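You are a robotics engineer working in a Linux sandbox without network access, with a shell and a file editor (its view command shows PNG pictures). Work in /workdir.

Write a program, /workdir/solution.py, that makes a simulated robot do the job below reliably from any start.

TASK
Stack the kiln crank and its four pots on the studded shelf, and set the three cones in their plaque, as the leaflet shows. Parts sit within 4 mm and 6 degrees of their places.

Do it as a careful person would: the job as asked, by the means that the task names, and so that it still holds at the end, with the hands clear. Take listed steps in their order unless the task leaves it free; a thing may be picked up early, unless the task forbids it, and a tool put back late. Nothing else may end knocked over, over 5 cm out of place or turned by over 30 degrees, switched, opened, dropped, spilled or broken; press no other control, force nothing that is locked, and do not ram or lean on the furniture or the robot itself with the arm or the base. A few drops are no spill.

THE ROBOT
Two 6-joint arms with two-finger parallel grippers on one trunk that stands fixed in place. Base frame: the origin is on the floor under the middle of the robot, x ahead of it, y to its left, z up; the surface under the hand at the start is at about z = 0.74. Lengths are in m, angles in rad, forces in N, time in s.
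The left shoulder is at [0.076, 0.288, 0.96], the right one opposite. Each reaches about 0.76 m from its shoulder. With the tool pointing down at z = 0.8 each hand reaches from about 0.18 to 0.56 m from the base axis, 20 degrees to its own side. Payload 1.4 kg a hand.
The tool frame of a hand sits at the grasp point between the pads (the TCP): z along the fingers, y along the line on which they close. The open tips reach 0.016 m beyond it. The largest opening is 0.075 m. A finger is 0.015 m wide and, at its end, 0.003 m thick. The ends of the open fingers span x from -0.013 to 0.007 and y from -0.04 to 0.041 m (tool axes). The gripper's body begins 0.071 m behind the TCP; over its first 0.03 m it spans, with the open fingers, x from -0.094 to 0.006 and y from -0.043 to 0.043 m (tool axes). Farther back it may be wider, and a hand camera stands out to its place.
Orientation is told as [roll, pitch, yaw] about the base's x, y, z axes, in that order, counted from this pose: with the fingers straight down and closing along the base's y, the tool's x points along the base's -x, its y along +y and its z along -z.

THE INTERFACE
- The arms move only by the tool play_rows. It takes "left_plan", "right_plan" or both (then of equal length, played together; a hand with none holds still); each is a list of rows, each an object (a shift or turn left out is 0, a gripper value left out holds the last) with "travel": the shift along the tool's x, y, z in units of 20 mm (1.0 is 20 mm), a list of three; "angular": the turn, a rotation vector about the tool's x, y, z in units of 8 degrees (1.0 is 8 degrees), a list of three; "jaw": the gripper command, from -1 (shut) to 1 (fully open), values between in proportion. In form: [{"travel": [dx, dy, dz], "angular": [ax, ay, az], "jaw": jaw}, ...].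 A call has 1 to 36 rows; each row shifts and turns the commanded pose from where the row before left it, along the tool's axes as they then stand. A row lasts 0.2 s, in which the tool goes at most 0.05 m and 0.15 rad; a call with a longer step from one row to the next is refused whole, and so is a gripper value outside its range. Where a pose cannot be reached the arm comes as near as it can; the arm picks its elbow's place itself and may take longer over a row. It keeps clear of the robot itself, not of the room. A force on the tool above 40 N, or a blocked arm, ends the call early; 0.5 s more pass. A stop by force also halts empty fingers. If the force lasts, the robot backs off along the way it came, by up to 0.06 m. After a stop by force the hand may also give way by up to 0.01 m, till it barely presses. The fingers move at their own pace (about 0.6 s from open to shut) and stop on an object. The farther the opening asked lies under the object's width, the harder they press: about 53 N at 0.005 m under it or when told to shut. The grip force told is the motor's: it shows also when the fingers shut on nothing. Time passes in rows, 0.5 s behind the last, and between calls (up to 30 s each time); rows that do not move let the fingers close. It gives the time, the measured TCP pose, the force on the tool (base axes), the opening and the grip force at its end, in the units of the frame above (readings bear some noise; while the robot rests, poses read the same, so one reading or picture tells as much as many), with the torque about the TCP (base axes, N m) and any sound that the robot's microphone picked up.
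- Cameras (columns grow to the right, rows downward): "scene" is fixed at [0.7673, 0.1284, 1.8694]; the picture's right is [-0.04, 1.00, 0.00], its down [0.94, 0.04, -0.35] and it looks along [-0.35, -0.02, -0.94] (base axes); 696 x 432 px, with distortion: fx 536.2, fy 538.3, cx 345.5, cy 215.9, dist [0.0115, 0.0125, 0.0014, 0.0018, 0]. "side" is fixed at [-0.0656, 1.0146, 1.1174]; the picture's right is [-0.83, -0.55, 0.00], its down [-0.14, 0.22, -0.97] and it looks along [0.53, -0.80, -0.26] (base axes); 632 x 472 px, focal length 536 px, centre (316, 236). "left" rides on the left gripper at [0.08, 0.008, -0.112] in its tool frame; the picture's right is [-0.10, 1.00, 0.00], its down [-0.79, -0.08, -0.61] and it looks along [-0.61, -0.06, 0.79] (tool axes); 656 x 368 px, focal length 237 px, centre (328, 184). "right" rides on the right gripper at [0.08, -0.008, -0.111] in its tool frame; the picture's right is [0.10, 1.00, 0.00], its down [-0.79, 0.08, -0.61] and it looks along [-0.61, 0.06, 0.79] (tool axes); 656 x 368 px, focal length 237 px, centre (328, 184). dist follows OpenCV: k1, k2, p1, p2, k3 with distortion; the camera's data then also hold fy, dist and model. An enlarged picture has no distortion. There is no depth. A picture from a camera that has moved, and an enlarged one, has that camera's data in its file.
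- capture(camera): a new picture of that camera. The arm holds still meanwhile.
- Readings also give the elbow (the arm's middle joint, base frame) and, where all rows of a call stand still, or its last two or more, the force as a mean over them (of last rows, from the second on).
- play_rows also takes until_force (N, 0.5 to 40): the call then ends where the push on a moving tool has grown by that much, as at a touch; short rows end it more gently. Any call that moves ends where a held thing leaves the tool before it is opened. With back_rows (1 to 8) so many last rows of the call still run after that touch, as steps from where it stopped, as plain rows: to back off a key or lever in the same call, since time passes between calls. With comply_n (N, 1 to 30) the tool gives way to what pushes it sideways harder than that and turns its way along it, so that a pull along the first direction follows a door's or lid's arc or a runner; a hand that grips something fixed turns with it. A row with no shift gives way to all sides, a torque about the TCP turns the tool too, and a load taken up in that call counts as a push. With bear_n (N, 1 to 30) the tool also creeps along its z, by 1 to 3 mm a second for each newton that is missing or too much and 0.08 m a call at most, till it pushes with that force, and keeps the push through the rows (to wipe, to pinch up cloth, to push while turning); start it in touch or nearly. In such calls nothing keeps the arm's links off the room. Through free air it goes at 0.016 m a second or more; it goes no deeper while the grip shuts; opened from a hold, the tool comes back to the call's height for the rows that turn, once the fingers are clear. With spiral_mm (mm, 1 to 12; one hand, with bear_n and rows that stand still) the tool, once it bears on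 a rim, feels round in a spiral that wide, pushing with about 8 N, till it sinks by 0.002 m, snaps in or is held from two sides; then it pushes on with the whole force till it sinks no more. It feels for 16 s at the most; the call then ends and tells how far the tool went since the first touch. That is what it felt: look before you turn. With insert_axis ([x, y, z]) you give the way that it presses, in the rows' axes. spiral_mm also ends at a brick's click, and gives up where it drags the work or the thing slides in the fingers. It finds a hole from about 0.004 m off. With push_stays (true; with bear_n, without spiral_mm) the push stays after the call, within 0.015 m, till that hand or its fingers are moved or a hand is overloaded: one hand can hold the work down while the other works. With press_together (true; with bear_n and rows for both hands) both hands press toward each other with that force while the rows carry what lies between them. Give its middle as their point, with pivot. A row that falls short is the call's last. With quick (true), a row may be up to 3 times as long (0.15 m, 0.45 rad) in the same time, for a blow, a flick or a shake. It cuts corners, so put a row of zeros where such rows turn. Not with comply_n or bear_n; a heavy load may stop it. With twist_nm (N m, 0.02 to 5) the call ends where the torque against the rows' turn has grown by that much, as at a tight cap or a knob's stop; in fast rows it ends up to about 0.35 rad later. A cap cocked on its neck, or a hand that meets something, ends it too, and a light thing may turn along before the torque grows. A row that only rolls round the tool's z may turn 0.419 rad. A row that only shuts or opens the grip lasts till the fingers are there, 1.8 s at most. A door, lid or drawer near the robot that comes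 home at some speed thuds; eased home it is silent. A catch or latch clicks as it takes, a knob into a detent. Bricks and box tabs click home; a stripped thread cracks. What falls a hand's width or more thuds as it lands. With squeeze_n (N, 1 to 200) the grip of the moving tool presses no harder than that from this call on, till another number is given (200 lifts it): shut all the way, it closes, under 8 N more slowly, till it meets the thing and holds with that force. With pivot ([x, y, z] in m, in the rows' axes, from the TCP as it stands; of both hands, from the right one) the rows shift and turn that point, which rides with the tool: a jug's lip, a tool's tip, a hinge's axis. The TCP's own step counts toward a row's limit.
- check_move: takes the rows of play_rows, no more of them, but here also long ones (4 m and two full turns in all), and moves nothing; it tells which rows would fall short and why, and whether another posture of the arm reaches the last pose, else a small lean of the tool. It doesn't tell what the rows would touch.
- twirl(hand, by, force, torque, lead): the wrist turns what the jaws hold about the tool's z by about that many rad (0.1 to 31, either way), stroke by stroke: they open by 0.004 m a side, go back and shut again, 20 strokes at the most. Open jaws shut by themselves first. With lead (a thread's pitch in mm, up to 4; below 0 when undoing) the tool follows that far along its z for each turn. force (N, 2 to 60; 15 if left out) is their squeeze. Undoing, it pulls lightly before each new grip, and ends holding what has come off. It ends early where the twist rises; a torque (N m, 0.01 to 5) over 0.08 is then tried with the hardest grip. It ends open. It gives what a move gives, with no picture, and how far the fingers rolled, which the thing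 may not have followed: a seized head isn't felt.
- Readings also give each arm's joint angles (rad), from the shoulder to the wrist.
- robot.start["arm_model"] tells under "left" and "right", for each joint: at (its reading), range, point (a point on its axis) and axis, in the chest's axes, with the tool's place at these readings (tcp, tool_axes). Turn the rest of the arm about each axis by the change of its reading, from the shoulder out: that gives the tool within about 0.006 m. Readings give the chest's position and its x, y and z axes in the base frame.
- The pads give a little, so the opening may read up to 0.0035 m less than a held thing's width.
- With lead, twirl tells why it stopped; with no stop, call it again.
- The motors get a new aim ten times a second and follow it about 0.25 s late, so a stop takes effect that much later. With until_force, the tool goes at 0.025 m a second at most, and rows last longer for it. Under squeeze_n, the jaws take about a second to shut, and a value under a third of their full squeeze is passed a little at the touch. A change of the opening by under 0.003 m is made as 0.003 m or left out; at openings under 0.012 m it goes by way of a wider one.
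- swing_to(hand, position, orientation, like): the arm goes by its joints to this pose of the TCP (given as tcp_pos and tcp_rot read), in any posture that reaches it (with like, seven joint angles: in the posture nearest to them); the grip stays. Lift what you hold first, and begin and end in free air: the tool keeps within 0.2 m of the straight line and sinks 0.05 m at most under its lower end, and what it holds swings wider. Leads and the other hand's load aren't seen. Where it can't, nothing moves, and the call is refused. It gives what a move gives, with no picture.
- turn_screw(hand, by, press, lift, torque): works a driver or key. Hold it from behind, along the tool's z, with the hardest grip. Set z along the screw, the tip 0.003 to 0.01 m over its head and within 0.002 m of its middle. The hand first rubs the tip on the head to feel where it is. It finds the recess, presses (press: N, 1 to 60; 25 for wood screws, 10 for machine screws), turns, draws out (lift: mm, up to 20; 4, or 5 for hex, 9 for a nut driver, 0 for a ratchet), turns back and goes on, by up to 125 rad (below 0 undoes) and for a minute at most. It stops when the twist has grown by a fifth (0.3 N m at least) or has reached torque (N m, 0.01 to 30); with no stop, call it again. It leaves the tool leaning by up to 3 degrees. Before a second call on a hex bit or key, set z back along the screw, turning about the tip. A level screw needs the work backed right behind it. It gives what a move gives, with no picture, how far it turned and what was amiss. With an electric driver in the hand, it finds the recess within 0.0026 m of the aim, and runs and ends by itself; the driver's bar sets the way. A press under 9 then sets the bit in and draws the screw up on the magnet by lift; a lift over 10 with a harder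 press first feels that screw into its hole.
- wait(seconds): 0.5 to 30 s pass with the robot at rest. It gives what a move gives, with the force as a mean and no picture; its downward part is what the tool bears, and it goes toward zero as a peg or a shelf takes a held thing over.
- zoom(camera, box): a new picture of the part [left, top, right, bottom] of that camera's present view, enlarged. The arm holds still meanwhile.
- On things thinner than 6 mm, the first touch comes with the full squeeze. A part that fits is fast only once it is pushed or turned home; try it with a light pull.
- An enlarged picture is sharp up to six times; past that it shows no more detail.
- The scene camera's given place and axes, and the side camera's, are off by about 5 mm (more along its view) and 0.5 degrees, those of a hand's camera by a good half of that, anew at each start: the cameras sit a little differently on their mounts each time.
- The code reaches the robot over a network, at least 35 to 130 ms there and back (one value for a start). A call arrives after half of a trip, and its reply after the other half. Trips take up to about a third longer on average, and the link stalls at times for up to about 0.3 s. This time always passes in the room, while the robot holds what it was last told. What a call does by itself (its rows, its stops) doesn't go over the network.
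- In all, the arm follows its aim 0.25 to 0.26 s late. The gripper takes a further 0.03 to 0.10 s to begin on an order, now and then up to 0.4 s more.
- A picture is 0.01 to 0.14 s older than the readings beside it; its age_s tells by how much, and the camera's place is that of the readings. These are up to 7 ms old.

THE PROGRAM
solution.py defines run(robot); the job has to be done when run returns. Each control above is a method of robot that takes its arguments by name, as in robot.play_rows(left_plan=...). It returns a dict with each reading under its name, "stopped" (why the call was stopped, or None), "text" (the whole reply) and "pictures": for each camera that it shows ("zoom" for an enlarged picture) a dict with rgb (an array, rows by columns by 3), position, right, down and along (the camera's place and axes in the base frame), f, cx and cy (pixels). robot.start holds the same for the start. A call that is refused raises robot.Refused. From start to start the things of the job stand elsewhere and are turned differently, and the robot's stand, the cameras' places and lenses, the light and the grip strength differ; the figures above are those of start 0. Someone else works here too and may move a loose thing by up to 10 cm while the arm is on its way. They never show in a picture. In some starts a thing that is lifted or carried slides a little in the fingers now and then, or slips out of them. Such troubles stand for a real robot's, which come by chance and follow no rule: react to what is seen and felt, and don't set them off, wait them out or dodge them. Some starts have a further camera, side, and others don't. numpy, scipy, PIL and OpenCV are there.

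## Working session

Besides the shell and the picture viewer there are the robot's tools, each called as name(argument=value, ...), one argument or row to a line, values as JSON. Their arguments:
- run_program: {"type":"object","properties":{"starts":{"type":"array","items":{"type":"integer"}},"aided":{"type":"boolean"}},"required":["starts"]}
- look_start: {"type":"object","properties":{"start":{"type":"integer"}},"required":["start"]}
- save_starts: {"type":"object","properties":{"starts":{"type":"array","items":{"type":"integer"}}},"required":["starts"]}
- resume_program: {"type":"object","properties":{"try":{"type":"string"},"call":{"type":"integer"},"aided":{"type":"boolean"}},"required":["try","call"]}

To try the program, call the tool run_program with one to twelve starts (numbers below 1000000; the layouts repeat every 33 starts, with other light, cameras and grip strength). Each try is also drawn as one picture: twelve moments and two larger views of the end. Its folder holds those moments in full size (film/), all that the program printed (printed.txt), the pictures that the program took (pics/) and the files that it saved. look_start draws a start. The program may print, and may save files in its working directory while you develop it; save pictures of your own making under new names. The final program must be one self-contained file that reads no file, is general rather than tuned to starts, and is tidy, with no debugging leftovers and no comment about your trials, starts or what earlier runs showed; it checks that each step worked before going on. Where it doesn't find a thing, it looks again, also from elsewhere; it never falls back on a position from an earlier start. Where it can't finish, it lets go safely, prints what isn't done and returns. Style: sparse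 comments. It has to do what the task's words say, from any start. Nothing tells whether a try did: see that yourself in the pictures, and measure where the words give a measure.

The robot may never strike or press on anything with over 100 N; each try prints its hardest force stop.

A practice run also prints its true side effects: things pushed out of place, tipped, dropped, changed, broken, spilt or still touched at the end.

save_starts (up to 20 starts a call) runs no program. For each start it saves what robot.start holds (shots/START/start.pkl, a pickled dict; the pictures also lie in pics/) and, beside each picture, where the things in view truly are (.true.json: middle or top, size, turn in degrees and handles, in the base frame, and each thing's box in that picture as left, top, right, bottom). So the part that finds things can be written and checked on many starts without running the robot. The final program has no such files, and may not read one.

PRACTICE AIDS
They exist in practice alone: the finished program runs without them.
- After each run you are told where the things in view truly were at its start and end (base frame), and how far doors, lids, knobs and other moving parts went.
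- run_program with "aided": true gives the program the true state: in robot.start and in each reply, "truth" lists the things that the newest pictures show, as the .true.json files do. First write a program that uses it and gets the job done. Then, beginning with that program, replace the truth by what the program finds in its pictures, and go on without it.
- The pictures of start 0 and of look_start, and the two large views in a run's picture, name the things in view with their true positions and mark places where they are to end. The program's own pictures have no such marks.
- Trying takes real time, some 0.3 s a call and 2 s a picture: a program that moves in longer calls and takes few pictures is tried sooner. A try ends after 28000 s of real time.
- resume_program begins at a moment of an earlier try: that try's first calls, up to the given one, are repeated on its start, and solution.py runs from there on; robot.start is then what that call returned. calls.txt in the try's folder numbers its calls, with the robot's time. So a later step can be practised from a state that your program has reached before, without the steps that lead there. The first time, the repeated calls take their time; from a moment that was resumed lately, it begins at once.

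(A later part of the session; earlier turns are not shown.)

```bash
cd /workdir && cat src/job.py
```

```text
from sight import *
from contextlib import suppress

GUIDES = {'tall': 0.0082, 'short': 0.0084, 'setter': PEG, **dict.fromkeys(CONES, 0.0159 - SOCKET)}
LEVELS = (('blue', 'tall', 0.07), ('pink', 'short', 0.04), ('green', 'short', 0.04))
PLAQUE_AT, EASED = (0, -0.1025, SHELF_TOP), 5
GROPES = (0, -0.0017, 0.0017, 0, -0.0033, 0.0033)  # aims along the line of sight for a part that catches


def sits(body, goal, slack):
    """Whether a body stands in a place."""
    off = body.p - goal.p
    turn = wrap(body.yaw - goal.yaw, PERIODS[body.kind]) if body.kind in PERIODS else 0
    return math.hypot(*off[:2]) < slack and abs(off[2]) < 0.002 and body.lean < 0.08 and abs(turn) < 25 * slack


def leaflet(room, studs, skip):
    """The leaflet's places up to its first unfinished level, each with the part that fills it or None."""
    shelf, steps = room.one('shelf'), []
    if shelf is None:
        return [(Body('shelf', SHAPES['shelf'], TABLE * UP), None)]

    def step(kind, places, R):
        goals = [Body(kind, SHAPES[kind], p, R) for p in places]
        there = [(b, 0.01 if room.over(b, skip) else 0.006) for b in room.all(kind) if b not in skip]
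        parts = [next((b for b, slack in there if sits(b, g, slack)), None) for g in goals]
        steps.extend(zip(goals, parts))
        return all(parts) and parts

    z, hub, pegs = SHELF_TOP, shelf.p, shelf.at(studs)
    for pot, pillar, height in LEVELS:
        potted = step(pot, [toward((hub + shelf.p) / 2, shelf.at(z * UP), 0)], shelf.R)
        pillars = step(pillar, [toward(p, shelf.at(s + z * UP), 0.0006) for p, s in zip(pegs, studs)], shelf.R)
        if not (potted and pillars):
            return steps
        z, pegs = z + height, np.array([b.at(height * UP) for b in pillars])
        turn = sum(np.cross(s, shelf.local(p))[2] for p, s in zip(pegs, studs)) / (3 * RING ** 2)
        setter = step('setter', [toward(pegs.mean(0), shelf.at(z * UP), 0.0004)], shelf.R @ rz(turn))
        if not setter:
            return steps
        z, hub = z + PLATE, setter[0].p
    if step('yellow', [toward((hub + shelf.p) / 2, shelf.at(z * UP), 0)], shelf.R):
        for plaque in step('plaque', [shelf.at(PLAQUE_AT)], shelf.R) or ():
            for kind, at in zip(CONES, SOCKETS['plaque']):
                step(kind, [plaque.at(at)], plaque.R)
    return steps


class Job:
    def __init__(self, robot):
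        self.arms = [Arm(robot, hand) for hand in SIDE]
        self.sight = Sight(robot, self.arms)
        self.room = self.sight.room
        self.robot, self.busy, self.move, self.studs = robot, self.arms[0], None, None
        self.rests, self.unfound, self.shunned, self.placed = {}, {}, [], []
        self.amiss, self.shaken = set(), set()

    def other(self, arm):
        return self.arms[arm is self.arms[0]]

    def park(self, arm):
        """Takes an arm aside, out of the scene camera's way."""
        if arm not in self.rests:
            eye = self.sight.eye.p
            rays = lifted(spots_in(self.room.area, 0.03), TABLE) - eye
            rays /= np.linalg.norm(rays, axis=1)[:, None]

            def shade(q):
                balls = arm.balls(q[None], OPEN)[1][0, 2 * len(PADS) - 3:]
                off = balls[:, :3] - eye
                near = (off ** 2).sum(1) - (rays @ off.T) ** 2 < (balls[:, 3] + 0.015) ** 2
                return near.any(1).mean() + 0.015 * np.linalg.norm(q - arm.q) + 0.1 * arm.pose(q)[0][0]

            self.rests[arm] = sorted((q for q in arm.havens() if q[0] * SIDE[arm.hand] > 0.3), key=shade)
        for q in self.rests[arm]:
            if np.abs(q - arm.q).max() < 0.06:
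                return
            clear = self.room.sweep_gaps(arm, [q], arm.width, None)[1][0] > 0.019
            path = clear and self.room.route(arm, q, self.other(arm), arm.width)
            if path:
                return arm.follow(path)
        raise Trouble(f'the {arm.hand} arm has no way out')

    def travel(self, arm, q):
        """Moves an arm to a posture if there is a free way."""
        self.park(self.other(arm))
        path = self.room.route(arm, q, self.other(arm), arm.width)
        if path:
            self.busy = arm
            arm.follow(path)
        return bool(path)

    def spread(self, arm, width):
        """Brings the empty fingers to an opening, at a place where nothing is in their way."""
        former = arm.width
        for q in [arm.q] + arm.detours(arm.q) + arm.havens():
            clear = self.room.sweep_gaps(arm, [q] * 5, np.linspace(width, former, 5), None)[1].min() > 0.005
            if clear and (q is arm.q or self.travel(arm, q)):
                arm.grip(width)
                if abs(arm.width - width) < 0.004:
                    return
                arm.grip(former)
                break
        raise Trouble(f'the {arm.hand} fingers are not free')

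    def go(self, arm, q, width=None):
        """Brings an arm to a posture, and its empty fingers to an opening."""
        self.park(self.other(arm))
        self.busy = arm
        if width is not None:
            now, then = self.room.sweep_gaps(arm, [q, q], [arm.width, width], None)[1]
            if width < arm.width - 0.002 or now < min(then - 0.002, 0.003):
                self.spread(arm, width)
        if not self.travel(arm, q):
            raise Trouble(f'the {arm.hand} arm has no free way')
        if width is not None and width > arm.width + 0.002:
            arm.grip(width)

    def peer(self, arm, spots, weights):
        """Looks at points from a good place; returns the fit and how well each point was seen."""
        for q, seen in self.sight.vantages(arm, spots, weights)[:6]:
            if self.travel(arm, q):
                return self.sight.look(arm), seen
        return None, np.zeros(len(spots))

    def begin(self):
        """Maps the table and lets each arm find itself in that map."""
        sight, room = self.sight, self.room
        for arm in self.arms[::-1]:
            self.park(arm)
        sight.survey()
        spots = lifted(spots_in(room.area, 0.03), TABLE + 0.02)
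        unseen = np.ones(len(spots))
        for arm in self.arms:
            sight.find_mount(arm)
            good = 0
            for _ in range(7):
                known = np.exp(-(cdist(spots, [b.p for b in room.bodies] + [[9, 9, 9]]) / 0.06) ** 2).sum(1)
                fit, seen = self.peer(arm, spots, unseen * (0.3 + np.minimum(known, 2)))
                unseen *= 1 - (0.8 if fit else 0.4) * seen
                if fit:
                    sight.scan(fit.views[0], list(sight.missing()), blockers=fit.riders)
                    good += 1
                if good == 3:
                    break
            else:
                raise Trouble(f'the {arm.hand} camera shows nothing known')
        room.furnish(room.corner, np.mean([arm.x[PART['base']][:3] for arm in self.arms], 0))

    def review(self):
        """Looks for what is missing, and for what is not where it was."""
        sight, room = self.sight, self.room
        spots = lifted(spots_in(room.area, 0.025), TABLE + 0.02)
        unseen, against = np.ones(len(spots)), {}
        for attempt in range(12):
            if not sight.missing():
                sight.lost = []
            if not sight.suspects and sight.missing() in ({}, self.unfound):
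                return
            suspects = list(sight.suspects)
            if attempt == 0:
                camera, fit = self.busy.hand, sight.look(self.busy)
            elif attempt == 1:
                for arm in (self.busy, self.other(self.busy)):
                    self.park(arm)
                camera, fit = 'scene', sight.overview()
            else:
                hints = [b.p + 0.02 * UP for b in suspects]
                pts = np.vstack([spots] + hints)
                near = np.exp(-(cdist(spots, hints + [b.p for b in sight.lost] + [[9, 9, 9]]) / 0.12) ** 2).sum(1)
                weights = np.r_[unseen * (0.05 + near), [40] * len(hints)]
                arm = max((a for a in self.arms if a.held is None),
                          key=lambda a: weights @ np.exp(-(cdist(pts, [arm_root(a.hand)])[:, 0] / 0.4) ** 2))
                camera, (fit, seen) = arm.hand, self.peer(arm, pts, weights)
                unseen *= 1 - 0.8 * seen[:len(spots)]
            if fit:
                for body in suspects if attempt or fit.support()[0] > 0.4 else ():
                    share, count = fit.support([body])
                    against[body] = against.get(body, 0) + count * (count > 15 and share < 0.4)
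                    if body in sight.suspects and against[body] > 65:
                        sight.lose(body)
                guesses = sight.lost + [goal for goal, part in self.steps() if part is None]
                sight.hunt(camera, fit.views[0], fit.riders, guesses if attempt else [])
        sight.suspects.clear()
        self.unfound = sight.missing()

    def check(self, arm, focus, target=None):
        """A close look that has to agree with the map."""
        fit = self.sight.look(arm, focus, target) or self.sight.look(arm, focus, target)
        if fit is None:
            raise Trouble(f'the {arm.hand} camera does not show what was expected')
        for body in self.sight.suspects:
            if np.linalg.norm(body.p - arm.tool()[0]) < 0.1 + body.shape.radius:
                raise Trouble(f'the {body.kind} is not where it was')
        return fit

    def pick(self, move):
        take, body, planned = move.take, move.body, move.body.copy()
        arm, grasp, up = take.arm, take.grasp, rise_for(body) * UP
        p, R = take.tool_at(body)
        self.go(arm, arm.joints(p + up, R), grasp.openings[0])

        def sight_on():
            body.doubt = standing_doubt(body, 0.002, 0.03)
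            self.check(arm, [body], body)
            if np.linalg.norm(body.p - planned.p) > 0.005 or np.linalg.norm(log(body.R @ planned.R.T)) > 0.2:
                raise Trouble(f'the {body.kind} has shifted')
            return take.tool_at(body)

        p, R = sight_on()
        arm.shift(p + 0.7 * up, R)
        arm.settle(p + 0.7 * up, R, 0.002, 0.005)
        arm.shift(p + 0.005 * UP, R)
        p, R = sight_on()
        arm.settle(p, R, 0.0012, 0.0012)
        if body.kind in CONES and body.lean > FALLEN:
            arm.shift(p - 0.003 * UP, R, pace=0.15, gain=0)
        arm.grip(0, grasp.squeeze)
        if abs(arm.width - grasp.width + 0.001) > 0.004:
            found = arm.width
            arm.grip(grasp.openings[0])
            raise Trouble(f'the fingers closed to {found:.3f} m on the {body.kind}')
        arm.hold(body)
        arm.centre(rz(take.spin) @ grasp.point, take.R[:, 1])
        arm.bearing = True
        self.amiss.discard(body)
        arm.shift(arm.tool()[0] + up, R)
        self.check(arm, [body])

    def place(self, give, seat):
        arm, body, load, planned = give.arm, give.arm.held, give.arm.load, seat().p
        guide, aside = GUIDES.get(body.kind, 0.0) * (body.kind in CONES or not grounded(seat())), np.zeros(3)
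        on_pegs = guide > 0 and body.kind == 'setter'

        def over(height, trim=0.0):
            goal = seat()
            return arm.tool_for(goal.p + height * UP + aside + trim, goal.R @ rz(give.spin))

        def miss():
            return body.p - seat().p - aside

        def sight_on():
            for near in self.room.all(*SOCKETS, *CONES) if body.kind in CONES else ():
                near.doubt = np.maximum(near.doubt, standing_doubt(near, 0.001, 0.01))
            self.check(arm, [body, seat()])
            if np.linalg.norm(arm.load[0] - load[0]) > 0.005 or np.linalg.norm(log(arm.load[1] @ load[1].T)) > 0.1:
                raise Trouble(f'the {body.kind} has slid in the fingers')
            if np.linalg.norm(seat().p - planned) > 0.008:
                raise Trouble(f'the place for the {body.kind} has shifted')

        def sink(height, trim=0.0):
            arm.shift(*over(height, trim), pace=0.15, gain=0)

        def lower(attempt):
            for depth, lag in ((0.009, 0.006),) if on_pegs else ((0.004, 0.0035), (0.006, 0.0035)) if guide else ():
                sink(guide - depth)
                if miss()[2] > guide - depth + lag and (attempt < 3 or body.kind not in PILLARS):
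                    return
            sink(0)
            for depth in (0.001, 0.002) if guide or body.kind in PILLARS else ():
                if miss()[2] > 0.0009:
                    sink(-depth)
            if body.kind not in PILLARS + CONES:
                arm.bearing = False  # the hand would spring up if it let go of a weight
                sink(-0.002 if guide else -0.0007)
            trim = np.zeros(3)
            for _ in range(4 * on_pegs):  # pillars that are pushed aslant would rock once the setter is let go
                if math.hypot(*miss()[:2]) < 0.0007:
                    break
                trim -= 0.8 * miss() * [1, 1, 0]
                sink(-0.002, trim)
            if on_pegs:
                arm.pause(1)

        def leeway(attempt):
            """How far over its place and how far beside it the part may be let go."""
            if not guide:
                return 0.007 if attempt else 0.002, 0.0015 + 0.0004 * attempt
            if on_pegs:
                return min(0.0012 + 0.0004 * attempt, 0.0025), 0.001 + 0.0001 * attempt
            return 0.005 if body.kind in CONES else 0.002, 0.01

        self.go(arm, arm.joints(*over(RISE)))
        sight_on()
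        hover, jams = guide + (0.006 if body.kind == 'plaque' else 0.003), 0
        for attempt in range(6):
            aside = unit((body.p - arm.eye().p) * [1, 1, 0]) * GROPES[jams] * (not on_pegs)
            arm.shift(*over(hover + 0.006))
            sight_on()
            loaded = arm.droop
            rest = arm.settle(*over(hover), 0.0007 if body.kind in CONES else 0.001, 0.0015, arm.load[0])[2]
            if rest < -0.009:
                arm.droop = loaded
                raise Trouble(f'something holds the {body.kind} up')
            loaded = arm.droop if rest > -0.0025 else loaded
            lower(attempt)
            high, wide = leeway(attempt)
            if miss()[2] < high and math.hypot(*miss()[:2]) < wide:
                break
            jams += guide > 0
            arm.droop, arm.bearing = loaded, True
        else:
            raise Trouble(f'the {body.kind} does not go home')
        if on_pegs:
            arm.grip(0, EASED)  # it sinks flat in a loose grip; let go with a jolt, it would shake the stack apart
        body.p[2], body.R = seat().p[2], levelled(body)
        arm.release(give.grasp.openings[1])
        body.doubt = standing_doubt(body, 0.0015, 0.02)
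        self.placed.append(body)
        p, R = arm.tool()
        arm.shift(p + RISE * UP, R)
        self.check(arm, [body], body)

    def steps(self):
        shelf = self.room.one('shelf')
        if shelf is not None and self.studs is None:
            self.studs = sorted(STUDS, key=lambda s: -shelf.at(s)[0])
        return leaflet(self.room, self.studs, [*self.sight.carried(), *self.amiss])

    def loose(self):
        """The placed parts that no peg or socket holds, each with whether it seems well within its tolerance."""
        found = {}
        for goal, part in self.steps():
            if part is not None and part.kind in (*POTS, 'plaque'):
                hemmed = (part not in self.placed[-1:]) + (len(self.room.over(part)) > 1)
                slack = 0.002 + 0.0004 * self.placed.count(part) + 0.0006 * hemmed
                found[part] = sits(part, goal, min(slack, 0.0036))
        return found

    def inspect(self, part):
        """Measures a placed part from close by; one that two looks find off its place is marked to be set anew."""
        spots, against = part.at(part.shape.corners * [1.1, 1.1, 0.95] + 0.002 * UP), 0

        def lookouts():
            if np.linalg.norm(self.busy.tool()[0] - part.p) < 0.12:
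                yield self.busy
            found = [(seen.mean(), arm, q) for arm in self.arms
                     for q, seen in self.sight.vantages(arm, spots, np.ones(len(spots)))]
            for _, arm, q in sorted(found, key=lambda f: -f[0])[:12:3]:
                if self.travel(arm, q):
                    yield arm

        for arm in lookouts():
            part.doubt = standing_doubt(part, 0.002, 0.03)
            fit = self.sight.look(arm, [part], part)
            share, count = fit.support([part]) if fit else (0, 0)
            if count > 60:
                if share > 0.5 and self.loose().get(part):
                    return
                against += 1
                if against == 2:
                    return self.amiss.add(part)

    def refuges(self, body, near):
        """Places on the table near a point for the held part, turned as it was to be set down or as it was taken."""
        def far(spots):
            return 3 * np.linalg.norm(spots - near, axis=1)

        ends = [self.move.goal, self.move.origin]
        for like in sorted(ends if self.move.setbacks < 2 else ends[::-1], key=grounded, reverse=True):
            yield from free_spots(self.room, body, far, levelled(like))

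    def deliver(self, arm, index):
        """Sets the held part in its place in the leaflet, or else on the table to be taken anew, as after a long slide."""
        body, move, goal = arm.held, self.move, self.steps()[index][0]
        grasp = move.take.grasp.as_held(arm.load)
        poor = np.linalg.norm(grasp.p - move.take.p) > 0.012
        poor &= 2 * np.linalg.norm(body.p - move.origin.p) < np.linalg.norm(body.p - move.goal.p)
        home = move.goal if grounded(move.goal) and not poor else move.origin

        def seat():
            now = self.steps()
            if len(now) <= index:
                raise Trouble('the stack has come apart')
            return now[index][0]

        def options():
            if home is move.origin and goal.kind == body.kind and move.setbacks < 3 and not poor:
                yield seat
            for spot in self.refuges(body, middle_of(home)):
                yield lambda: self.room.socketed(spot)

        for option in options():
            for give in stances(self.room, arm, option(), [grasp], RISE, [body], True, 0.0).values():
                if option is seat and body.kind in ('setter', 'yellow'):
                    self.shaken.update(b for b in self.loose() if body.kind == 'yellow' or not self.room.over(b, [body]))
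                return self.place(give, option)
        raise Trouble(f'there is no place for the {body.kind}')

    def advance(self):
        """Takes or sets one part toward the leaflet's next open place; returns False when there is none."""
        room, shelf = self.room, self.room.one('shelf')
        if shelf is None:
            raise Trouble('the shelf was not found')
        holder = next((arm for arm in self.arms if arm.held is not None), None)
        for part, good in self.loose().items() if holder is None else ():
            if not good or part in self.shaken:
                self.shaken.discard(part)
                self.inspect(part)
        steps = self.steps()
        index = next((k for k, (_, part) in enumerate(steps) if part is None), None)
        if index is None:
            return False
        if holder:
            self.deliver(holder, index)
            return True
        goal, seated = steps[index][0], [part for _, part in steps]
        strays = [b for b in room.over(shelf) if b not in seated and b.kind not in ('plaque', *CONES)]
        top = max(strays, key=lambda b: b.p[2], default=None)
        fallen = [b for b in room.all(*GRASPS) if b.lean > LEVEL and b not in seated]
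        bodies = [b for b in room.all(goal.kind) if b not in seated + fallen and not (b in self.amiss and room.over(b))]
        cones = [cone for b in room.all(goal.kind) for cone in room.cones_in(b)]
        aside = cones or [top] * (top not in [None] + bodies + fallen) + fallen
        moves = (plan_aside(room, self.arms, b, [goal] * (b.kind == goal.kind in CONES)) for b in aside)
        self.move = next(filter(None, moves), None)
        if self.move is None and bodies and not cones:
            self.move = plan_move(room, self.arms, bodies, goal, self.shunned, self.placed)
        if self.move is None:
            self.placed, self.amiss = [*self.amiss, *self.placed], set()
            raise Trouble(f'no arm can bring a {goal.kind} part to its place')
        self.pick(self.move)
        return True

    def recover(self):
        """After a setback: finds out what the hands hold, and lifts the busy one clear."""
        reply, self.unfound = self.robot.wait(seconds=1.5), {}
        for arm in self.arms:
            arm.read(reply)
            if arm.held is not None and arm.width < EMPTY:
                self.sight.lose(arm.held)
                arm.held = None
        if self.move is not None:
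            self.move.setbacks += 1
            self.shunned = self.shunned[-3:] + [self.move.take]
        arm = self.busy
        p, R = arm.tool()
        for height in (0.08, 0.06, 0.04, 0.025) if p[2] < TABLE + 0.26 else ():
            path = arm.rough_joints(p + np.linspace(0, height, 7)[:, None] * UP, R)
            if within(path, 0.02).all():
                gaps = self.room.sweep_gaps(arm, path, arm.width, self.other(arm))[1]
                if gaps.min() > min(gaps[0] - 0.002, 0.002):
                    return arm.shift(p + height * UP, R)

    def confirm(self):
        """A last look from above, with the hands clear."""
        for arm in (self.busy, self.other(self.busy)):
            self.park(arm)
        self.sight.overview()
        self.review()
        return self.unfinished() is None

    def unfinished(self):
        """The kind of the first part that is not in its place."""
        return next((goal.kind for goal, part in self.steps() if part is None), None)

    def work(self):
        """Goes on till the job is done, or till setbacks pile up with no headway."""
        begun, troubled, setbacks, furthest = False, False, 0, 0
        for _ in range(160):
            try:
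                if troubled:
                    troubled = False
                    self.recover()
                if not begun:
                    self.begin()
                    begun = True
                self.review()
                if not self.advance() and self.confirm():
                    return
                seated = sum(part is not None for _, part in self.steps())
                setbacks, furthest = setbacks * (seated <= furthest), max(furthest, seated)
            except Trouble as trouble:
                print('Setback:', trouble)
                troubled, setbacks = True, setbacks + 1
                if setbacks > 10:
                    return

    def let_go(self, arm):
        """Leaves what a hand still holds on the nearest clear spot, or else on whatever lies below."""
        body = arm.held
        grasp = self.move.take.grasp.as_held(arm.load)
        for spot in self.refuges(body, body.p):
            for give in stances(self.room, arm, spot, [grasp], RISE, [body], True, 0.0).values():
                with suppress(Trouble):
                    self.place(give, lambda: self.room.socketed(spot))
                if arm.held is None:
                    return
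        with suppress(Trouble):
            p, R = arm.tool()
            arm.shift(p - (lowest(body) - TABLE) * UP, R, pace=0.15, until_force=6)
        arm.release(grasp.openings[0])

    def finish(self):
        """Empties the hands and takes them clear."""
        for arm in (self.busy, self.other(self.busy)):
            with suppress(Trouble):
                if arm.held is not None:
                    self.let_go(arm)
            with suppress(Trouble):
                self.park(arm)


def run(robot):
    job = Job(robot)
    job.work()
    job.finish()
    kind = job.unfinished()
    print(f'Not done: the {kind} part is not in its place, nor what follows it in the leaflet.' if kind else 'Done.')
```

```bash
cd /workdir && cat src/plan.py && cat dev.py && diff -r bak/ctx14a/src src -x __pycache__
```

```text
from room import *

WIDTHS = {'blue': 0.0535, 'pink': 0.0555, 'green': 0.0555, 'yellow': 0.0555, 'tall': 0.0246, 'short': 0.0246,
          'setter': 0.022, 'plaque': 0.03, **dict.fromkeys(CONES, 0.0095)}
SQUEEZES = {'setter': 45, 'plaque': 50, **dict.fromkeys(POTS + PILLARS, 30), **dict.fromkeys(CONES, 20)}
TILTS = np.radians([-40, -30, -20, -10, 0, 10, 20, 28, 35, 41, 46, 50, 54, 59, 65])
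REGRASP, RISE = 2.5, 0.032
ROOMS = ((0.02, 0), (0.011, 0.8))  # spare openings round a part, and their costs
OVER = rx(math.pi)
LYING = {**dict.fromkeys(POTS + PILLARS, rx(math.pi / 2)), **dict.fromkeys(CONES, rx(math.pi / 2 + 0.04) @ rz(math.pi))}
TIPS = np.array([[0.006, 0, 0.0163], [-0.007, 0, 0.0155], [-0.013, 0, 0.01]])


class Grasp:
    """The tool's pose in a part's frame, with the pad's point put on the part's point; the hand may lean sideways."""

    def __init__(self, kind, point, yaw, tilt, floor, cost=0.0, pad=(-0.002, 0, 0.004), width=None, room=0.018, lean=0.0):
        R, turn, lift = tool_rot(yaw, tilt), exp(lean * rz(yaw)[:, 0]), 0.018 * abs(lean) * UP
        off = -R @ pad
        off[2] = max(off[2], floor - point[2] - (TIPS @ R[2]).min())
        self.point = point + lift
        self.p, self.R = self.point + turn @ off, turn @ R
        self.width, self.squeeze = width or WIDTHS[kind], SQUEEZES[kind]
        self.openings = [min(self.width + room, OPEN), self.width + 0.009]
        self.cost = cost + 0.6 * min((tilt - 0.2) ** 2, 1) + 80 * abs(lean)

    def as_held(self, load):
        """This grasp as the part truly lies in the hand."""
        grasp = copy.copy(self)
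        grasp.p, grasp.R = -load[0] @ load[1], load[1].T
        return grasp


def grasps_for(kind):
    out = []
    for t in TILTS:
        if kind in POTS:
            z = {'blue': 0.038, 'yellow': 0.0235}.get(kind, 0.017)
            out += [Grasp(kind, (0, 0, z), 0, t, 0.005, cost, room=room) for room, cost in ROOMS]
        elif kind in PILLARS:
            body = barrel(kind)
            out += [Grasp(kind, (0, 0, body - 0.014), 0, t, 0.005, cost, room=room) for room, cost in ROOMS]
            out.append(Grasp(kind, (0, 0, body + 0.009), 0, t, body + 0.002, 2.5, (-0.001, 0, 0.009), 0.0108))
        elif kind == 'setter':
            out += [Grasp(kind, (0, 0.044, 0.006), yaw, t, 0.002, cost, (-0.002, 0, 0.011))
                    for yaw, cost in ((-math.pi / 2, 0), (math.pi / 2, 0.2))]
            out.append(Grasp(kind, (0, RING, 0.006), -math.pi / 2, t, 0.002, 4, (-0.002, 0, 0.011), 0.0306))
        elif kind == 'plaque':
            out += [Grasp(kind, (x, 0, 0.009), yaw, t, 0.0035, 2500 * x * x, (-0.002, 0, 0.009), room=0.013, lean=lean)
                    for yaw in (0, math.pi) for x in (-0.028, -0.014, 0, 0.014, 0.028) for lean in (0, -0.22, 0.22)]
        else:
            out += [Grasp(kind, (0, -0.0015, z), yaw, t, 0.016, cost, room=0.012)
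                    for yaw in (0, math.pi) for z, cost in ((0.032, 0), (0.042, 0.4))]
    return out


def fallen_grasps_for(kind):
    """Grasps from all sides for a round part, near the fingers' ends."""
    levels = {'tall': (0.03, 0.056), 'short': (0.018, 0.029), 'blue': (0.02, 0.038), 'yellow': (0.0235,)}.get(kind, (0.015,))
    tilts = np.radians([30, 38, 45, 52, 59, 66, 78, 90, 102, 114, 122, 130, 138, 146, 160, 175])
    holds = [(z, None, room, cost) for z in levels for room, cost in ROOMS]
    holds += [(barrel(kind) + 0.011, 0.0108, 0.014, 4)] if kind in PILLARS else []
    return [Grasp(kind, (0, 0, z), 0, side * t, -1, cost, (-0.001, 0, 0.0095), width, room) for z, width, room, cost in holds
            for t in tilts for side in (1, -1)]


def pinches_for(kind):
    """Grasps for a cone that lies on a face: the very tips of the fingers take that face by its edges."""
    out = []
    for t, z in product(np.radians([40, 45, 50, 55, 60, 65, 78, 90, 102, 114, 125, 135]), (0.024, 0.032)):
        for side in (1, -1):
            tip = TIPS[(TIPS @ tool_rot(side * math.pi / 2, side * t)[1]).argmax()]
            out.append(Grasp(kind, (0, 0.0033 - 0.041 * z, z), side * math.pi / 2, side * t, -1, 0, tip, 0.014 - 0.142 * z, 0.014))
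    return out


GRASPS = {kind: grasps_for(kind) for kind in WIDTHS}
FALLEN_GRASPS = {kind: pinches_for(kind) if kind in CONES else fallen_grasps_for(kind) for kind in LYING}


def levelled(body):
    """The nearest way for a part to rest on a level: upright, lying or upside down."""
    if body.lean < FALLEN or body.kind not in LYING:
        return rz(body.yaw)
    return rz(math.atan2(body.R[0, 2], -body.R[1, 2])) @ LYING[body.kind] if body.lean < math.pi - FALLEN else OVER


def spins_of(body):
    """Turns about a part's own axis that leave it looking the same."""
    return np.arange(0, 2 * math.pi - 0.01, PERIODS.get(body.kind, math.pi / 12))


class Stance:
    """One arm's pose at a part that stands somewhere, for one grasp."""

    def __init__(self, arm, body, grasp, spin, p, R, cost):
        self.arm, self.body, self.grasp, self.spin, self.p, self.R, self.cost = arm, body, grasp, spin, p, R, cost

    def tool_at(self, body):
        return body.at(self.p), body.R @ self.R


def strain(q):
    """How awkward postures are."""
    tight = np.maximum(0.3 - np.minimum(q - LOW, HIGH - q), 0) / 0.2
    straight = np.maximum(0.9 - q[..., 2] + BEND, 0) / 0.4
    return (tight ** 2).sum(-1) + straight ** 2 + straight ** 6 + 0.5 * q[..., 4] ** 2 + 0.12 * q[..., 5] ** 2


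def stances(room, arm, body, grasps, rise, skip, giving=False, spare=1.0):
    """For each grasp the best stance at a part, from which the hand can also rise that far."""
    if not grasps:
        return {}
    spins, heights = spins_of(body), np.linspace(0, rise, 2 + int(rise / 0.025))
    which, spin = (a.ravel() for a in np.meshgrid(np.arange(len(grasps)), spins))
    places, axes = np.array([g.p for g in grasps])[which], np.array([g.R for g in grasps])[which]
    places, axes = (rz(spin) @ places[..., None])[..., 0], rz(spin) @ axes
    p, R = body.at(places), body.R @ axes
    q = arm.rough_joints(p + heights[:, None, None] * UP, R)
    left = np.flatnonzero(within(q, 0.02 + 0.03 * spare).all(0) & (np.abs(R[:, 2, 1]) < 0.55))
    cost, crowding, widths = strain(q).max(0), np.zeros(len(p)), np.array([g.openings[giving] for g in grasps])[which]
    for level in q:
        if len(left) == 0:
            return {}
        balls = arm.balls(level[left], widths[left])[1]
        gaps = np.vstack([room.gaps(balls, skip), own_gap(arm.hand, balls)])
        crowding[left] = np.maximum(crowding[left], ((np.maximum(0.012 - gaps, 0) / 0.006) ** 2).sum(0))
        left = left[(gaps.min(0) > 0.0012 * spare) & ((balls[..., 2] - balls[..., 3]).min(1) > TABLE)]
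        left = left[np.argsort((cost + crowding)[left])]
        left = left[np.tril(which[left] == which[left, None]).sum(1) <= 5]
    return {grasps[which[k]]: Stance(arm, body, grasps[which[k]], spin[k], places[k], axes[k], cost[k] + crowding[k])
            for k in left[::-1]}


class Move:
    """One carry of a part by one arm."""

    def __init__(self, take, give):
        self.body, self.take, self.give, self.goal = take.body, take, give, give.body
        self.cost, self.origin, self.setbacks = take.cost + give.cost + take.grasp.cost, take.body.copy(), 0


def cheapest(options):
    return min(filter(None, options), key=lambda o: o.cost, default=None)


def best_move(takes, gives):
    return cheapest(Move(takes[g], gives[g]) for g in takes if g in gives)


def rise_for(body):
    """How far a part is lifted before it is carried off."""
    return 0.03 if body.kind in ('setter', 'plaque') else 0.04


def free_spots(room, body, toward, R):
    """Clear places on the table for a part that is turned like this, the handiest first, each in several turns."""
    if body.kind in CONES and R[2, 2] > 0.9:
        return [body.copy(p, rack.R) for rack in room.all('rack') for p in room.free_sockets(rack, [body])]
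    corners = body.shape.corners @ R.T
    middle = body.shape.height / 2 * R[:, 2] * [1, 1, 0] + corners[:, 2].min() * UP
    radius = np.hypot(*(corners - middle)[:, :2].T).max()
    period = PERIODS.get(body.kind, 0.1) if R[2, 2] > 0.9 else 2 * math.pi
    turns = sorted(wrap(np.arange(0, period - 0.01, math.pi / 4)), key=abs)
    spots = lifted(spots_in(room.area, 0.0125), TABLE)
    spots = spots[room.on_table(spots, radius + 0.018)]
    rim = np.vstack([np.zeros(2), polygon(radius, 10), polygon(radius / 2, 5)])
    spare = np.zeros(len(spots))
    for extra in (0.012, 0.024, 0.036):
        balls = np.dstack([spots[:, None] + lifted(rim, 0.008), np.full((len(spots), len(rim)), extra)])
        spare += room.gaps(balls, [body]).min(0) > 0
    chosen = []
    for k in np.argsort(toward(spots) - 0.03 * spare):
        if spare[k] and len(chosen) < 14 and all(np.linalg.norm(spots[k] - c) > 0.035 for c in chosen):
            chosen.append(spots[k])
    return [body.copy(p - rz(turn) @ middle, rz(turn) @ R) for p in chosen for turn in turns]


def awkward(*arms, reach=0.35):
    """A measure of how far spots lie from the arms' easiest reach."""
    return lambda spots: np.max([np.abs(cdist(spots[:, :2], [arm_root(a.hand)[:2]])[:, 0] - reach) for a in arms], 0)


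def plan_aside(room, arms, body, sockets=()):
    """The next carry that brings a part to stand on the table or in a socket; a fallen one may first be laid another way."""
    fallen = body.lean > FALLEN and body.kind in LYING
    grasps, ends = (FALLEN_GRASPS if fallen else GRASPS).get(body.kind), {arm: {} for arm in arms}
    takes = {arm: stances(room, arm, body, grasps, rise_for(body), [body]) for arm in arms}
    if not any(takes.values()):
        return None
    for arm in arms:
        for spot in [*free_spots(room, body, awkward(arm, reach=0.4), np.eye(3)), *sockets]:
            for grasp, give in stances(room, arm, spot, grasps if fallen else list(takes[arm]), 0.04, [body], True).items():
                ends[arm][grasp] = cheapest([ends[arm].get(grasp), give])
    best = cheapest(best_move(takes[arm], ends[arm]) for arm in arms)
    total = best.cost if best else np.inf
    for arm in (a for a in arms if fallen and takes[a]):
        for spot in free_spots(room, body, awkward(arm), LYING[body.kind]):
            if total < 2 * REGRASP + 2:
                return best
            put = best_move(takes[arm], stances(room, arm, spot, list(takes[arm]), 0.04, [body], True))
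            again = put and cheapest(best_move(stances(room, a, spot, list(ends[a]), 0.04, [body]), ends[a]) for a in arms)
            if again and put.cost + again.cost + 2 * REGRASP < total:
                best, total = put, put.cost + again.cost + 2 * REGRASP
    return best


def plan_move(room, arms, bodies, goal, shunned, placed):
    """The next carry that brings one of these like parts to a goal: straight there, or to a spot on the table."""
    kind = bodies[0].kind
    there = [b for b in bodies if np.linalg.norm(b.p - goal.p) < 0.03]
    gives = {a: stances(room, a, goal, GRASPS[kind], RISE, there, True) for a in arms}
    takes = {(b, a): stances(room, a, b, GRASPS[kind], rise_for(b), [b]) for b in there or bodies for a in arms}
    for (b, a), take in takes.items():
        for grasp, stance in take.items():
            stance.cost += sum(0.7 * (b is s.body) + 0.5 * (a is s.arm) + 1.5 * (grasp is s.grasp) for s in shunned)
    best = cheapest(best_move(take, gives[a]) for (_, a), take in takes.items())
    ends = {a: min(s.cost + s.grasp.cost for s in give.values()) for a, give in gives.items() if give}
    starts = {key: min(s.cost + s.grasp.cost for s in take.values()) for key, take in takes.items() if take}
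    if not ends or not starts:
        return best
    last = min(ends, key=ends.get)
    body, first = min(starts, key=lambda key: starts[key] + 0.3 * (key[1] is not last))
    toll = REGRASP * (1 + placed.count(body))
    least, total = starts[body, first] + ends[last] + toll, best.cost if best else np.inf
    for spot in free_spots(room, body, awkward(first, last), rz(body.yaw)) if least < total else ():
        again = best_move(stances(room, last, spot, list(gives[last]), 0.04, [body]), gives[last])
        if again and starts[body, first] + again.cost + toll < total:
            take = takes[body, first]
            put = best_move(take, stances(room, first, spot, list(take), 0.04, [body], True))
            if put and put.cost + again.cost + toll < total:
                best, total = put, put.cost + again.cost + toll
        if total < least + 1.0:
            break
    return best
# dev harness: logs calls (for replay) and traces the job's steps
import sys,pickle,time,traceback,os,glob; sys.path.insert(0,'/workdir/src'); sys.path.insert(0,'/workdir')
import job as J, sight as S, arm as A, find as F_, vision as V
from job import *
from truth import bodies_of
np.set_printoptions(precision=1,suppress=True,linewidth=200)
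LIMIT=[1150,14]; TROUBLES=[0]; ARMS=[]; KEEP=None; OUT=None; ROBOT=None; VIZ=None; T0=time.time()
def say(*a): print('[%d]'%ROBOT.n,*a,file=OUT,flush=True)
class Tap:
    def __init__(s,robot):
        s.r=robot; s.start=robot.start; s.Refused=robot.Refused; s.n=0; s.f=open('log.pkl','wb'); s.dump('start',{},robot.start); s.truth=robot.start.get('truth'); s.last=robot.start
    def dump(s,n,kw,r):
        r=dict(r); r['pictures']={c:{**p,'rgb':cv2.imencode('.png',np.ascontiguousarray(p['rgb']),[cv2.IMWRITE_PNG_COMPRESSION,1])[1]} for c,p in r.get('pictures',{}).items()}
        pickle.dump((n,kw,r),s.f); s.f.flush()
    def __getattr__(s,n):
        def call(**kw):
            s.n+=1
            if s.n>LIMIT[0] or TROUBLES[0]>LIMIT[1]: say('ABORT'); raise End()
            r=getattr(s.r,n)(**kw); s.dump(n,kw,r); s.note(n,r); return r
        return call
    def note(s,n,r):
        s.truth=r.get('truth') or s.truth
        if 'time' in r:
            s.last=r
            odd=[k+':'+str(r[k]) for k in r if k not in s.start and k not in('truth',) and 'allow a turn' not in k and 'mean force' not in k and 'so far' not in k]
            if odd or r['stopped']: say('REPLY',r['stopped'],odd)
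def read_log(path,want=None):
    with open(path,'rb') as f:
        for i in range(10**6):
            try: n,kw,r=pickle.load(f)
            except EOFError: return
            for p in r['pictures'].values() if want is None or i in want or i==0 else (): p['rgb']=cv2.imdecode(p['rgb'],cv2.IMREAD_UNCHANGED)
            yield n,kw,r
class End(BaseException): pass
class Replay(Tap):
    Refused=RuntimeError
    def __init__(s,path,stop=10**9,first=0): s.it=read_log(path,range(max(first-60,0),10**6)); s.start=next(s.it)[2]; s.n=0; s.truth=s.start.get('truth'); s.stop=stop
    def __getattr__(s,n):
        def call(**kw):
            kind=lambda n,kw:n if n!='play_rows' else 'grip' if 'squeeze_n' in kw else 'move'
            x=s.__dict__.pop('ahead',None) or next(s.it,None); want=kind(n,kw)
            if n=='wait' and x and x[0]!='wait': s.ahead=x; return s.lastmove
            if x and kind(*x[:2])!='move' and want=='move' and s.__dict__.get('spare',0)<8: s.ahead=x; s.spare=s.__dict__.get('spare',0)+1; return s.lastmove
            s.spare=0; s.n+=1
            while x and kind(*x[:2])=='move' and want!='move':
                for a in ARMS: a.read(x[2]); a.carry()
                s.lastmove=x[2]; x=next(s.it,None); s.n+=1
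            if x and x[0]=='play_rows': s.lastmove=x[2]
            if x is None or x[0]!=n or s.n>s.stop: say('END of replay',n,x and x[0]); raise End()
            s.note(n,x[2]); return x[2]
        return call
def wrap_method(cls,name,after=None,before=None):
    f=getattr(cls,name)
    def g(self,*a,**k):
        if before: before(self,*a,**k)
        t=time.time(); r=f(self,*a,**k)
        if after: after(self,r,time.time()-t,*a,**k)
        return r
    setattr(cls,name,g)
mm=lambda v:np.asarray(v)*1000
def on_look(s,fit,t,arm,focus=None,target=None):
    if fit is None: return say('  look FAILED',arm.hand)
    m=''
    for b in (target,arm.held):
        if b is not None: m+=' %s %s %.2f/%d'%(b.kind,mm(fit.twist(b)),*fit.support([b]))
    say('  look',arm.hand[0],mm(fit.twist(fit.eye)),'%.2f/%d'%fit.support(),m,'SUSPECT '+str([(b.kind,'%.2f/%d'%fit.support([b])) for b in s.suspects]) if s.suspects else '','%.0fs'%t)
    if KEEP is not None: KEEP[ROBOT.n]=([(v,Eye(v.eye.p,v.eye.R)) for v in fit.views],[b.copy() for b in fit.blockers],arm.tool(),arm.held and fit.bodies.index(arm.held),arm.width)
    if VIZ and VIZ[0]<=ROBOT.n<=VIZ[1]:
        from viz import draw,tile
        tile([draw(v,fit.traces,1.5) for v in fit.views],'/workdir/tmp/v%d.png'%ROBOT.n,2)
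def versus(room):
    T=bodies_of([t for t in ROBOT.truth or []]); P=[]
    for t in T:
        c=[b for b in room.all(t.kind) if np.linalg.norm((b.p-t.p)[:2])<0.03]
        if c: P.append((t,min(c,key=lambda b:np.linalg.norm((b.p-t.p)[:2]))))
    if len(P)<3: return ''
    a=np.array([t.p[:2] for t,b in P]); b=np.array([b.p[:2] for t,b in P]); a0=a-a.mean(0); b0=b-b.mean(0)
    th=math.atan2((b0[:,0]*a0[:,1]-b0[:,1]*a0[:,0]).sum(),(a0*b0).sum()); r=b0@rz(th)[:2,:2].T-a0
    return 'vs truth %d/%d shift %s turn %.1f rms %.1f max %.1f'%(len(P),len(T),mm(b.mean(0)-a.mean(0)),math.degrees(th),1000*np.sqrt((r**2).sum(1).mean()),1000*np.linalg.norm(r,axis=1).max())
def on_pick(s,m):
    g=m.take.grasp; R=g.R
    say('PICK',m.body.kind,m.take.arm.hand,mm(m.body.p),'->',mm(m.goal.p),'tilt %d pt %s cost %.1f+%.1f'%(round(math.degrees(math.acos(-R[2,2]))),mm(g.point),m.take.cost,m.give.cost))
def install():
    wrap_method(Sight,'look',on_look)
    wrap_method(Sight,'survey',lambda s,r,t:say('survey %.0fs'%t,mm(s.room.corner),s.missing(),versus(s.room)))
    wrap_method(Sight,'lose',lambda s,r,t,b:say('LOST',b.kind,mm(b.p)))
    wrap_method(Sight,'admit',lambda s,r,t,b:hasattr(s,'surveyed') and say('FOUND',b.kind,mm(b.p),'lean %d'%math.degrees(b.lean)))
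    wrap_method(Sight,'find_mount',lambda s,r,t,a:(setattr(s,'surveyed',1),say('mount',r,mm(a.x[PART['mount']]))))
    wrap_method(Job,'begin',lambda s,r,t:say('begun %.0fs'%t,s.sight.missing(),versus(s.room)))
    wrap_method(Job,'pick',None,on_pick); wrap_method(Job,'review',None,snap)
    wrap_method(Job,'place',lambda s,r,t,g,seat:say('PLACED',s.move.body.kind,mm(s.move.body.p-s.move.goal.p),'vs shelf',mm(s.room.one('shelf').local(s.move.body.p)),'yaw %.1f'%math.degrees(wrap(s.move.body.yaw-s.room.one('shelf').yaw,PERIODS.get(s.move.body.kind,1e-9))),'t=%.0f'%(time.time()-T0)))
    def attempt(s,tw,*a,f=Fit.attempt):
        b=next(iter(tw)); p,R=b.p.copy(),b.R.copy(); s0=s.support(tw); flip=np.linalg.norm(tw[b][3:])>3; got=[]
        def again(r,g=s.again): g(r); got.append(s.support(tw)); return s
        if flip: s.again=again
        r=f(s,tw,*a); s.__dict__.pop('again',0)
        if flip: say('  FLIPPED' if r else '  noflip',b.kind,len(tw),'%.2f/%d->%.2f/%d'%(*s0,*got[0]))
        elif r: say('  LEAP',b.kind,mm(b.p-p),np.degrees(log(b.R@R.T)),'%.2f->%.2f/%d'%(s0[0],*s.support(tw)))
        return r
    Fit.attempt=attempt
    wrap_method(Arm,'settle',lambda s,r,t,*a,**k:say('  settle',mm(r),'in',ROBOT.n-s.n0),lambda s,*a,**k:setattr(s,'n0',ROBOT.n))
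    wrap_method(Arm,'grip',lambda s,r,t,w,*a:w==0 and say('  grip',round(s.width*1000,1),s.squeeze))
    wrap_method(Arm,'release',lambda s,r,t,w:say('  jump',mm(s.tool()[0]-s.p0)),lambda s,w:(setattr(s,'p0',s.tool()[0]),say('  release at',mm(s.held.p),'force',s.force)))
    wrap_method(Job,'inspect',lambda s,r,t,b:say('INSPECTED',b.kind,'AMISS' if b in s.amiss else '',mm(s.room.one('shelf').local(b.p)),'in',ROBOT.n-s.n0),lambda s,b:setattr(s,'n0',ROBOT.n))
    wrap_method(Arm,'shift',lambda s,r,t,p,R,**k:say('    shift miss',mm(p-s.tool()[0]),mm(log(R@s.tool()[1].T)),'droop',mm(s.droop),'F',s.force))
    f=Trouble.__init__
    Trouble.__init__=lambda s,*a:(say('TROUBLE',*a),TROUBLES.__setitem__(0,TROUBLES[0]+1),f(s,*a))[2]
class P(pickle.Pickler):
    def persistent_id(s,o):
        if isinstance(o,Tap): return 'robot'
        if isinstance(o,Shape):
            for k,v in SHAPES.items():
                if v is o: return k
class U(pickle.Unpickler):
    def persistent_load(s,k): return ROBOT if k=='robot' else SHAPES[k]
SNAPDIR='.'
def snap(job):
    ARMS[:]=job.arms
    os.makedirs(SNAPDIR+'/snap',exist_ok=True)
    with open(SNAPDIR+'/snap/%04d.pkl'%ROBOT.n,'wb') as f: P(f).dump(job)
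def run_dir(run): return sorted(glob.glob('/workdir/runs/%s*'%run),key=len)[0]
def load_snap(run,n):
    """the last snapshot at or before call n"""
    fs=[f for f in sorted(glob.glob(run_dir(run)+'/snap/*.pkl')) if int(f[-8:-4])<=n]
    if not fs: return None,0
    job=U(open(fs[-1],'rb')).load()
    job.__dict__.setdefault('studs',None); job.sight.__dict__.setdefault('refound',set()); job.__dict__.setdefault('amiss',set()); job.__dict__.setdefault('shaken',set()); [a.__dict__.setdefault('bearing',False) for a in job.arms]; job.sight.__dict__.setdefault('arms',job.arms); job.__dict__.setdefault('unfound',{}); job.sight.__dict__.setdefault('lenses',{'scene':lens_of(job.sight.scene),**{a.hand:a.lens for a in job.arms}}); job.shunned=[s for s in job.shunned if isinstance(s,Stance) and hasattr(s,'body')]; job.sight.lost=[b for b in job.sight.lost if isinstance(b,Body)]
    return job,int(fs[-1][-8:-4])
def resumed(job):
    def run(robot):
        def make(r): J.Job=Job; job.begin=lambda:job.__dict__.pop('begin'); return job
        J.Job=make
        J.run(robot)
    return run
def main(robot,body=None,resume=None):
    global OUT,ROBOT,T0
    OUT=open('out.txt','w'); ROBOT=Tap(robot); TROUBLES[0]=0; T0=time.time()
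    if not getattr(J,'installed',0): install(); J.installed=1
    if resume:
        job,n=load_snap(*resume); assert n==resume[1],n; body=resumed(job); open('base.txt','w').write('%s %d'%resume)
    try: (body or J.run)(ROBOT)
    except End: print('dev abort')
    except Exception: say(traceback.format_exc()); print(traceback.format_exc()[-300:])
    say('took %.0fs'%(time.time()-T0))
def replay(run,first=0,last=10**9,viz=False,save=False):
    global OUT,VIZ,ROBOT,SNAPDIR
    OUT=sys.stdout; VIZ=(first,last) if viz else None; d=run_dir(run); SNAPDIR=d if save else '/tmp'
    ROBOT=Replay(d+'/log.pkl',last,first)
    if not getattr(J,'installed',0): install(); J.installed=1
    job,n=load_snap(run,first) if first or os.path.exists(d+'/base.txt') else (None,0)
    while ROBOT.n<n: ROBOT.n+=1; next(ROBOT.it)
    try: (resumed(job) if job else J.run)(ROBOT)
    except (End,Trouble): pass
    return job
if __name__=='__main__':
    a=sys.argv[1:]; flags=[x for x in a if x[0]=='-']; a=[x for x in a if x[0]!='-']
    import dev; dev.replay(a[0],*map(int,a[1:]),viz='-v' in flags,save='-s' in flags)
diff -r -x __pycache__ bak/ctx14a/src/job.py src/job.py
215a216,217
>         if body.kind in CONES and body.lean > FALLEN:
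>             arm.shift(p - 0.003 * UP, R, pace=0.15, gain=0)
412c414,415
<         self.move = next(filter(None, (plan_aside(room, self.arms, b) for b in aside)), None)
---
>         moves = (plan_aside(room, self.arms, b, [goal] * (b.kind == goal.kind in CONES)) for b in aside)
>         self.move = next(filter(None, moves), None)
diff -r -x __pycache__ bak/ctx14a/src/plan.py src/plan.py
9c9,10
< FLAT, OVER = rx(math.pi / 2), rx(math.pi)
---
> OVER = rx(math.pi)
> LYING = {**dict.fromkeys(POTS + PILLARS, rx(math.pi / 2)), **dict.fromkeys(CONES, rx(math.pi / 2 + 0.04) @ rz(math.pi))}
65a67,76
> def pinches_for(kind):
>     """Grasps for a cone that lies on a face: the very tips of the fingers take that face by its edges."""
>     out = []
>     for t, z in product(np.radians([40, 45, 50, 55, 60, 65, 78, 90, 102, 114, 125, 135]), (0.024, 0.032)):
>         for side in (1, -1):
>             tip = TIPS[(TIPS @ tool_rot(side * math.pi / 2, side * t)[1]).argmax()]
>             out.append(Grasp(kind, (0, 0.0033 - 0.041 * z, z), side * math.pi / 2, side * t, -1, 0, tip, 0.014 - 0.142 * z, 0.014))
>     return out
> 
> 
67c78
< FALLEN_GRASPS = {kind: fallen_grasps_for(kind) for kind in POTS + PILLARS}
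---
> FALLEN_GRASPS = {kind: pinches_for(kind) if kind in CONES else fallen_grasps_for(kind) for kind in LYING}
72c83
<     if body.lean < FALLEN or body.kind not in FALLEN_GRASPS:
---
>     if body.lean < FALLEN or body.kind not in LYING:
74c85
<     return rz(math.atan2(body.R[0, 2], -body.R[1, 2])) @ FLAT if body.lean < math.pi - FALLEN else OVER
---
>     return rz(math.atan2(body.R[0, 2], -body.R[1, 2])) @ LYING[body.kind] if body.lean < math.pi - FALLEN else OVER
147c158
<     if body.kind in CONES:
---
>     if body.kind in CONES and R[2, 2] > 0.9:
173,175c184,186
< def plan_aside(room, arms, body):
<     """The next carry that brings a part to stand on the table; a fallen one may first be laid down another way."""
<     fallen = body.lean > FALLEN and body.kind in FALLEN_GRASPS
---
> def plan_aside(room, arms, body, sockets=()):
>     """The next carry that brings a part to stand on the table or in a socket; a fallen one may first be laid another way."""
>     fallen = body.lean > FALLEN and body.kind in LYING
181c192
<         for spot in free_spots(room, body, awkward(arm, reach=0.4), np.eye(3)):
---
>         for spot in [*free_spots(room, body, awkward(arm, reach=0.4), np.eye(3)), *sockets]:
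187c198
<         for spot in free_spots(room, body, awkward(arm), FLAT):
---
>         for spot in free_spots(room, body, awkward(arm), LYING[body.kind]):
diff -r -x __pycache__ bak/ctx14a/src/sight.py src/sight.py
15,17c15,17
<     **{k: [UPRIGHT, (SHAPES[k].radius, FLAT)] for k in PILLARS},
<     **{k: [UPRIGHT, (SHAPES[k].radius, FLAT), (SHAPES[k].height, OVER)] for k in POTS},
<     **dict.fromkeys(CONES, [UPRIGHT, (0.0043, rx(-math.pi / 2 - 0.04))]),
---
>     **{k: [UPRIGHT, (SHAPES[k].radius, LYING[k])] for k in PILLARS},
>     **{k: [UPRIGHT, (SHAPES[k].radius, LYING[k]), (SHAPES[k].height, OVER)] for k in POTS},
>     **{k: [UPRIGHT, (0.0043, LYING[k])] for k in CONES},
```

```bash
cd /workdir && cat conetest.py; ls runs | tail -20; cat sm.sh
```

```text
# offline: can a lying cone be planned upright in a finished room?
import sys,time; import dev; from dev import *
np.set_printoptions(precision=3); rng=np.random.default_rng(0)
for run in sys.argv[1:]:
    job=None
    for f in sorted(glob.glob(run_dir(run)+'/snap/*.pkl'))[::-1]:
        j,_=load_snap(run,int(f[-8:-4])); st=j.steps(); k=next((k for k,(g,p) in enumerate(st) if p is None),None)
        if k is not None and st[k][0].kind=='red' and not any(a.held for a in j.arms): job=j; goal=st[k][0]; break
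    if job is None: print(run,'no snap'); continue
    room=job.room; red=room.one('red'); p0=red.p.copy(); out=[]
    for _ in range(6):
        for _ in range(200):
            red.R=rz(rng.uniform(0,6.28))@LYING['red']; red.p=(p0+(goal.p-p0)*rng.uniform(0,1)+rng.normal(0,0.04,3))*[1,1,0]+(TABLE+0.0043)*UP
            c=red.at(red.shape.cover[:,:3])
            if room.gaps(np.c_[c,red.shape.cover[:,3]][None],[red]).min()>0.003 and room.on_table(c,0.005).all(): break
        t=time.time(); m=plan_aside(room,job.arms,red,[goal])
        out.append('none' if m is None else '%s %.1f'%('goal' if m.goal is goal else 'rack' if m.goal.lean<0.1 else 'lay',m.cost))
    print(run,out,'%.0fs'%(time.time()-t))
039_start171
039_start45
040_start171
040_start49
041_start205
041_start207
041_start208
041_start209
041_start210
041_start211
041_start214
041_start217
041_start224
041_start230
042_start2
042_start22
042_start9
043_start2
043_start22
043_start9
#!/bin/bash
# sm.sh RUN [from to]: summary of a run's log
awk -v a=${2:-0} -v b=${3:-99999} '{n=substr($1,2,length($1)-2)+0; if(n>=a&&n<=b) print}' /workdir/runs/$1/out.txt | grep -E "${4:-PICK|DROP|PLACED|INSPECTED|TROUBLE|LOST|FOUND|LEAP|FLIPPED|REPLY|FAILED|SUSPECT|took|begun|survey|Error}" | sed 's/droop \[[^]]*\]//; s/  */ /g; s/\[ /[/g' | cut -c1-170
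```

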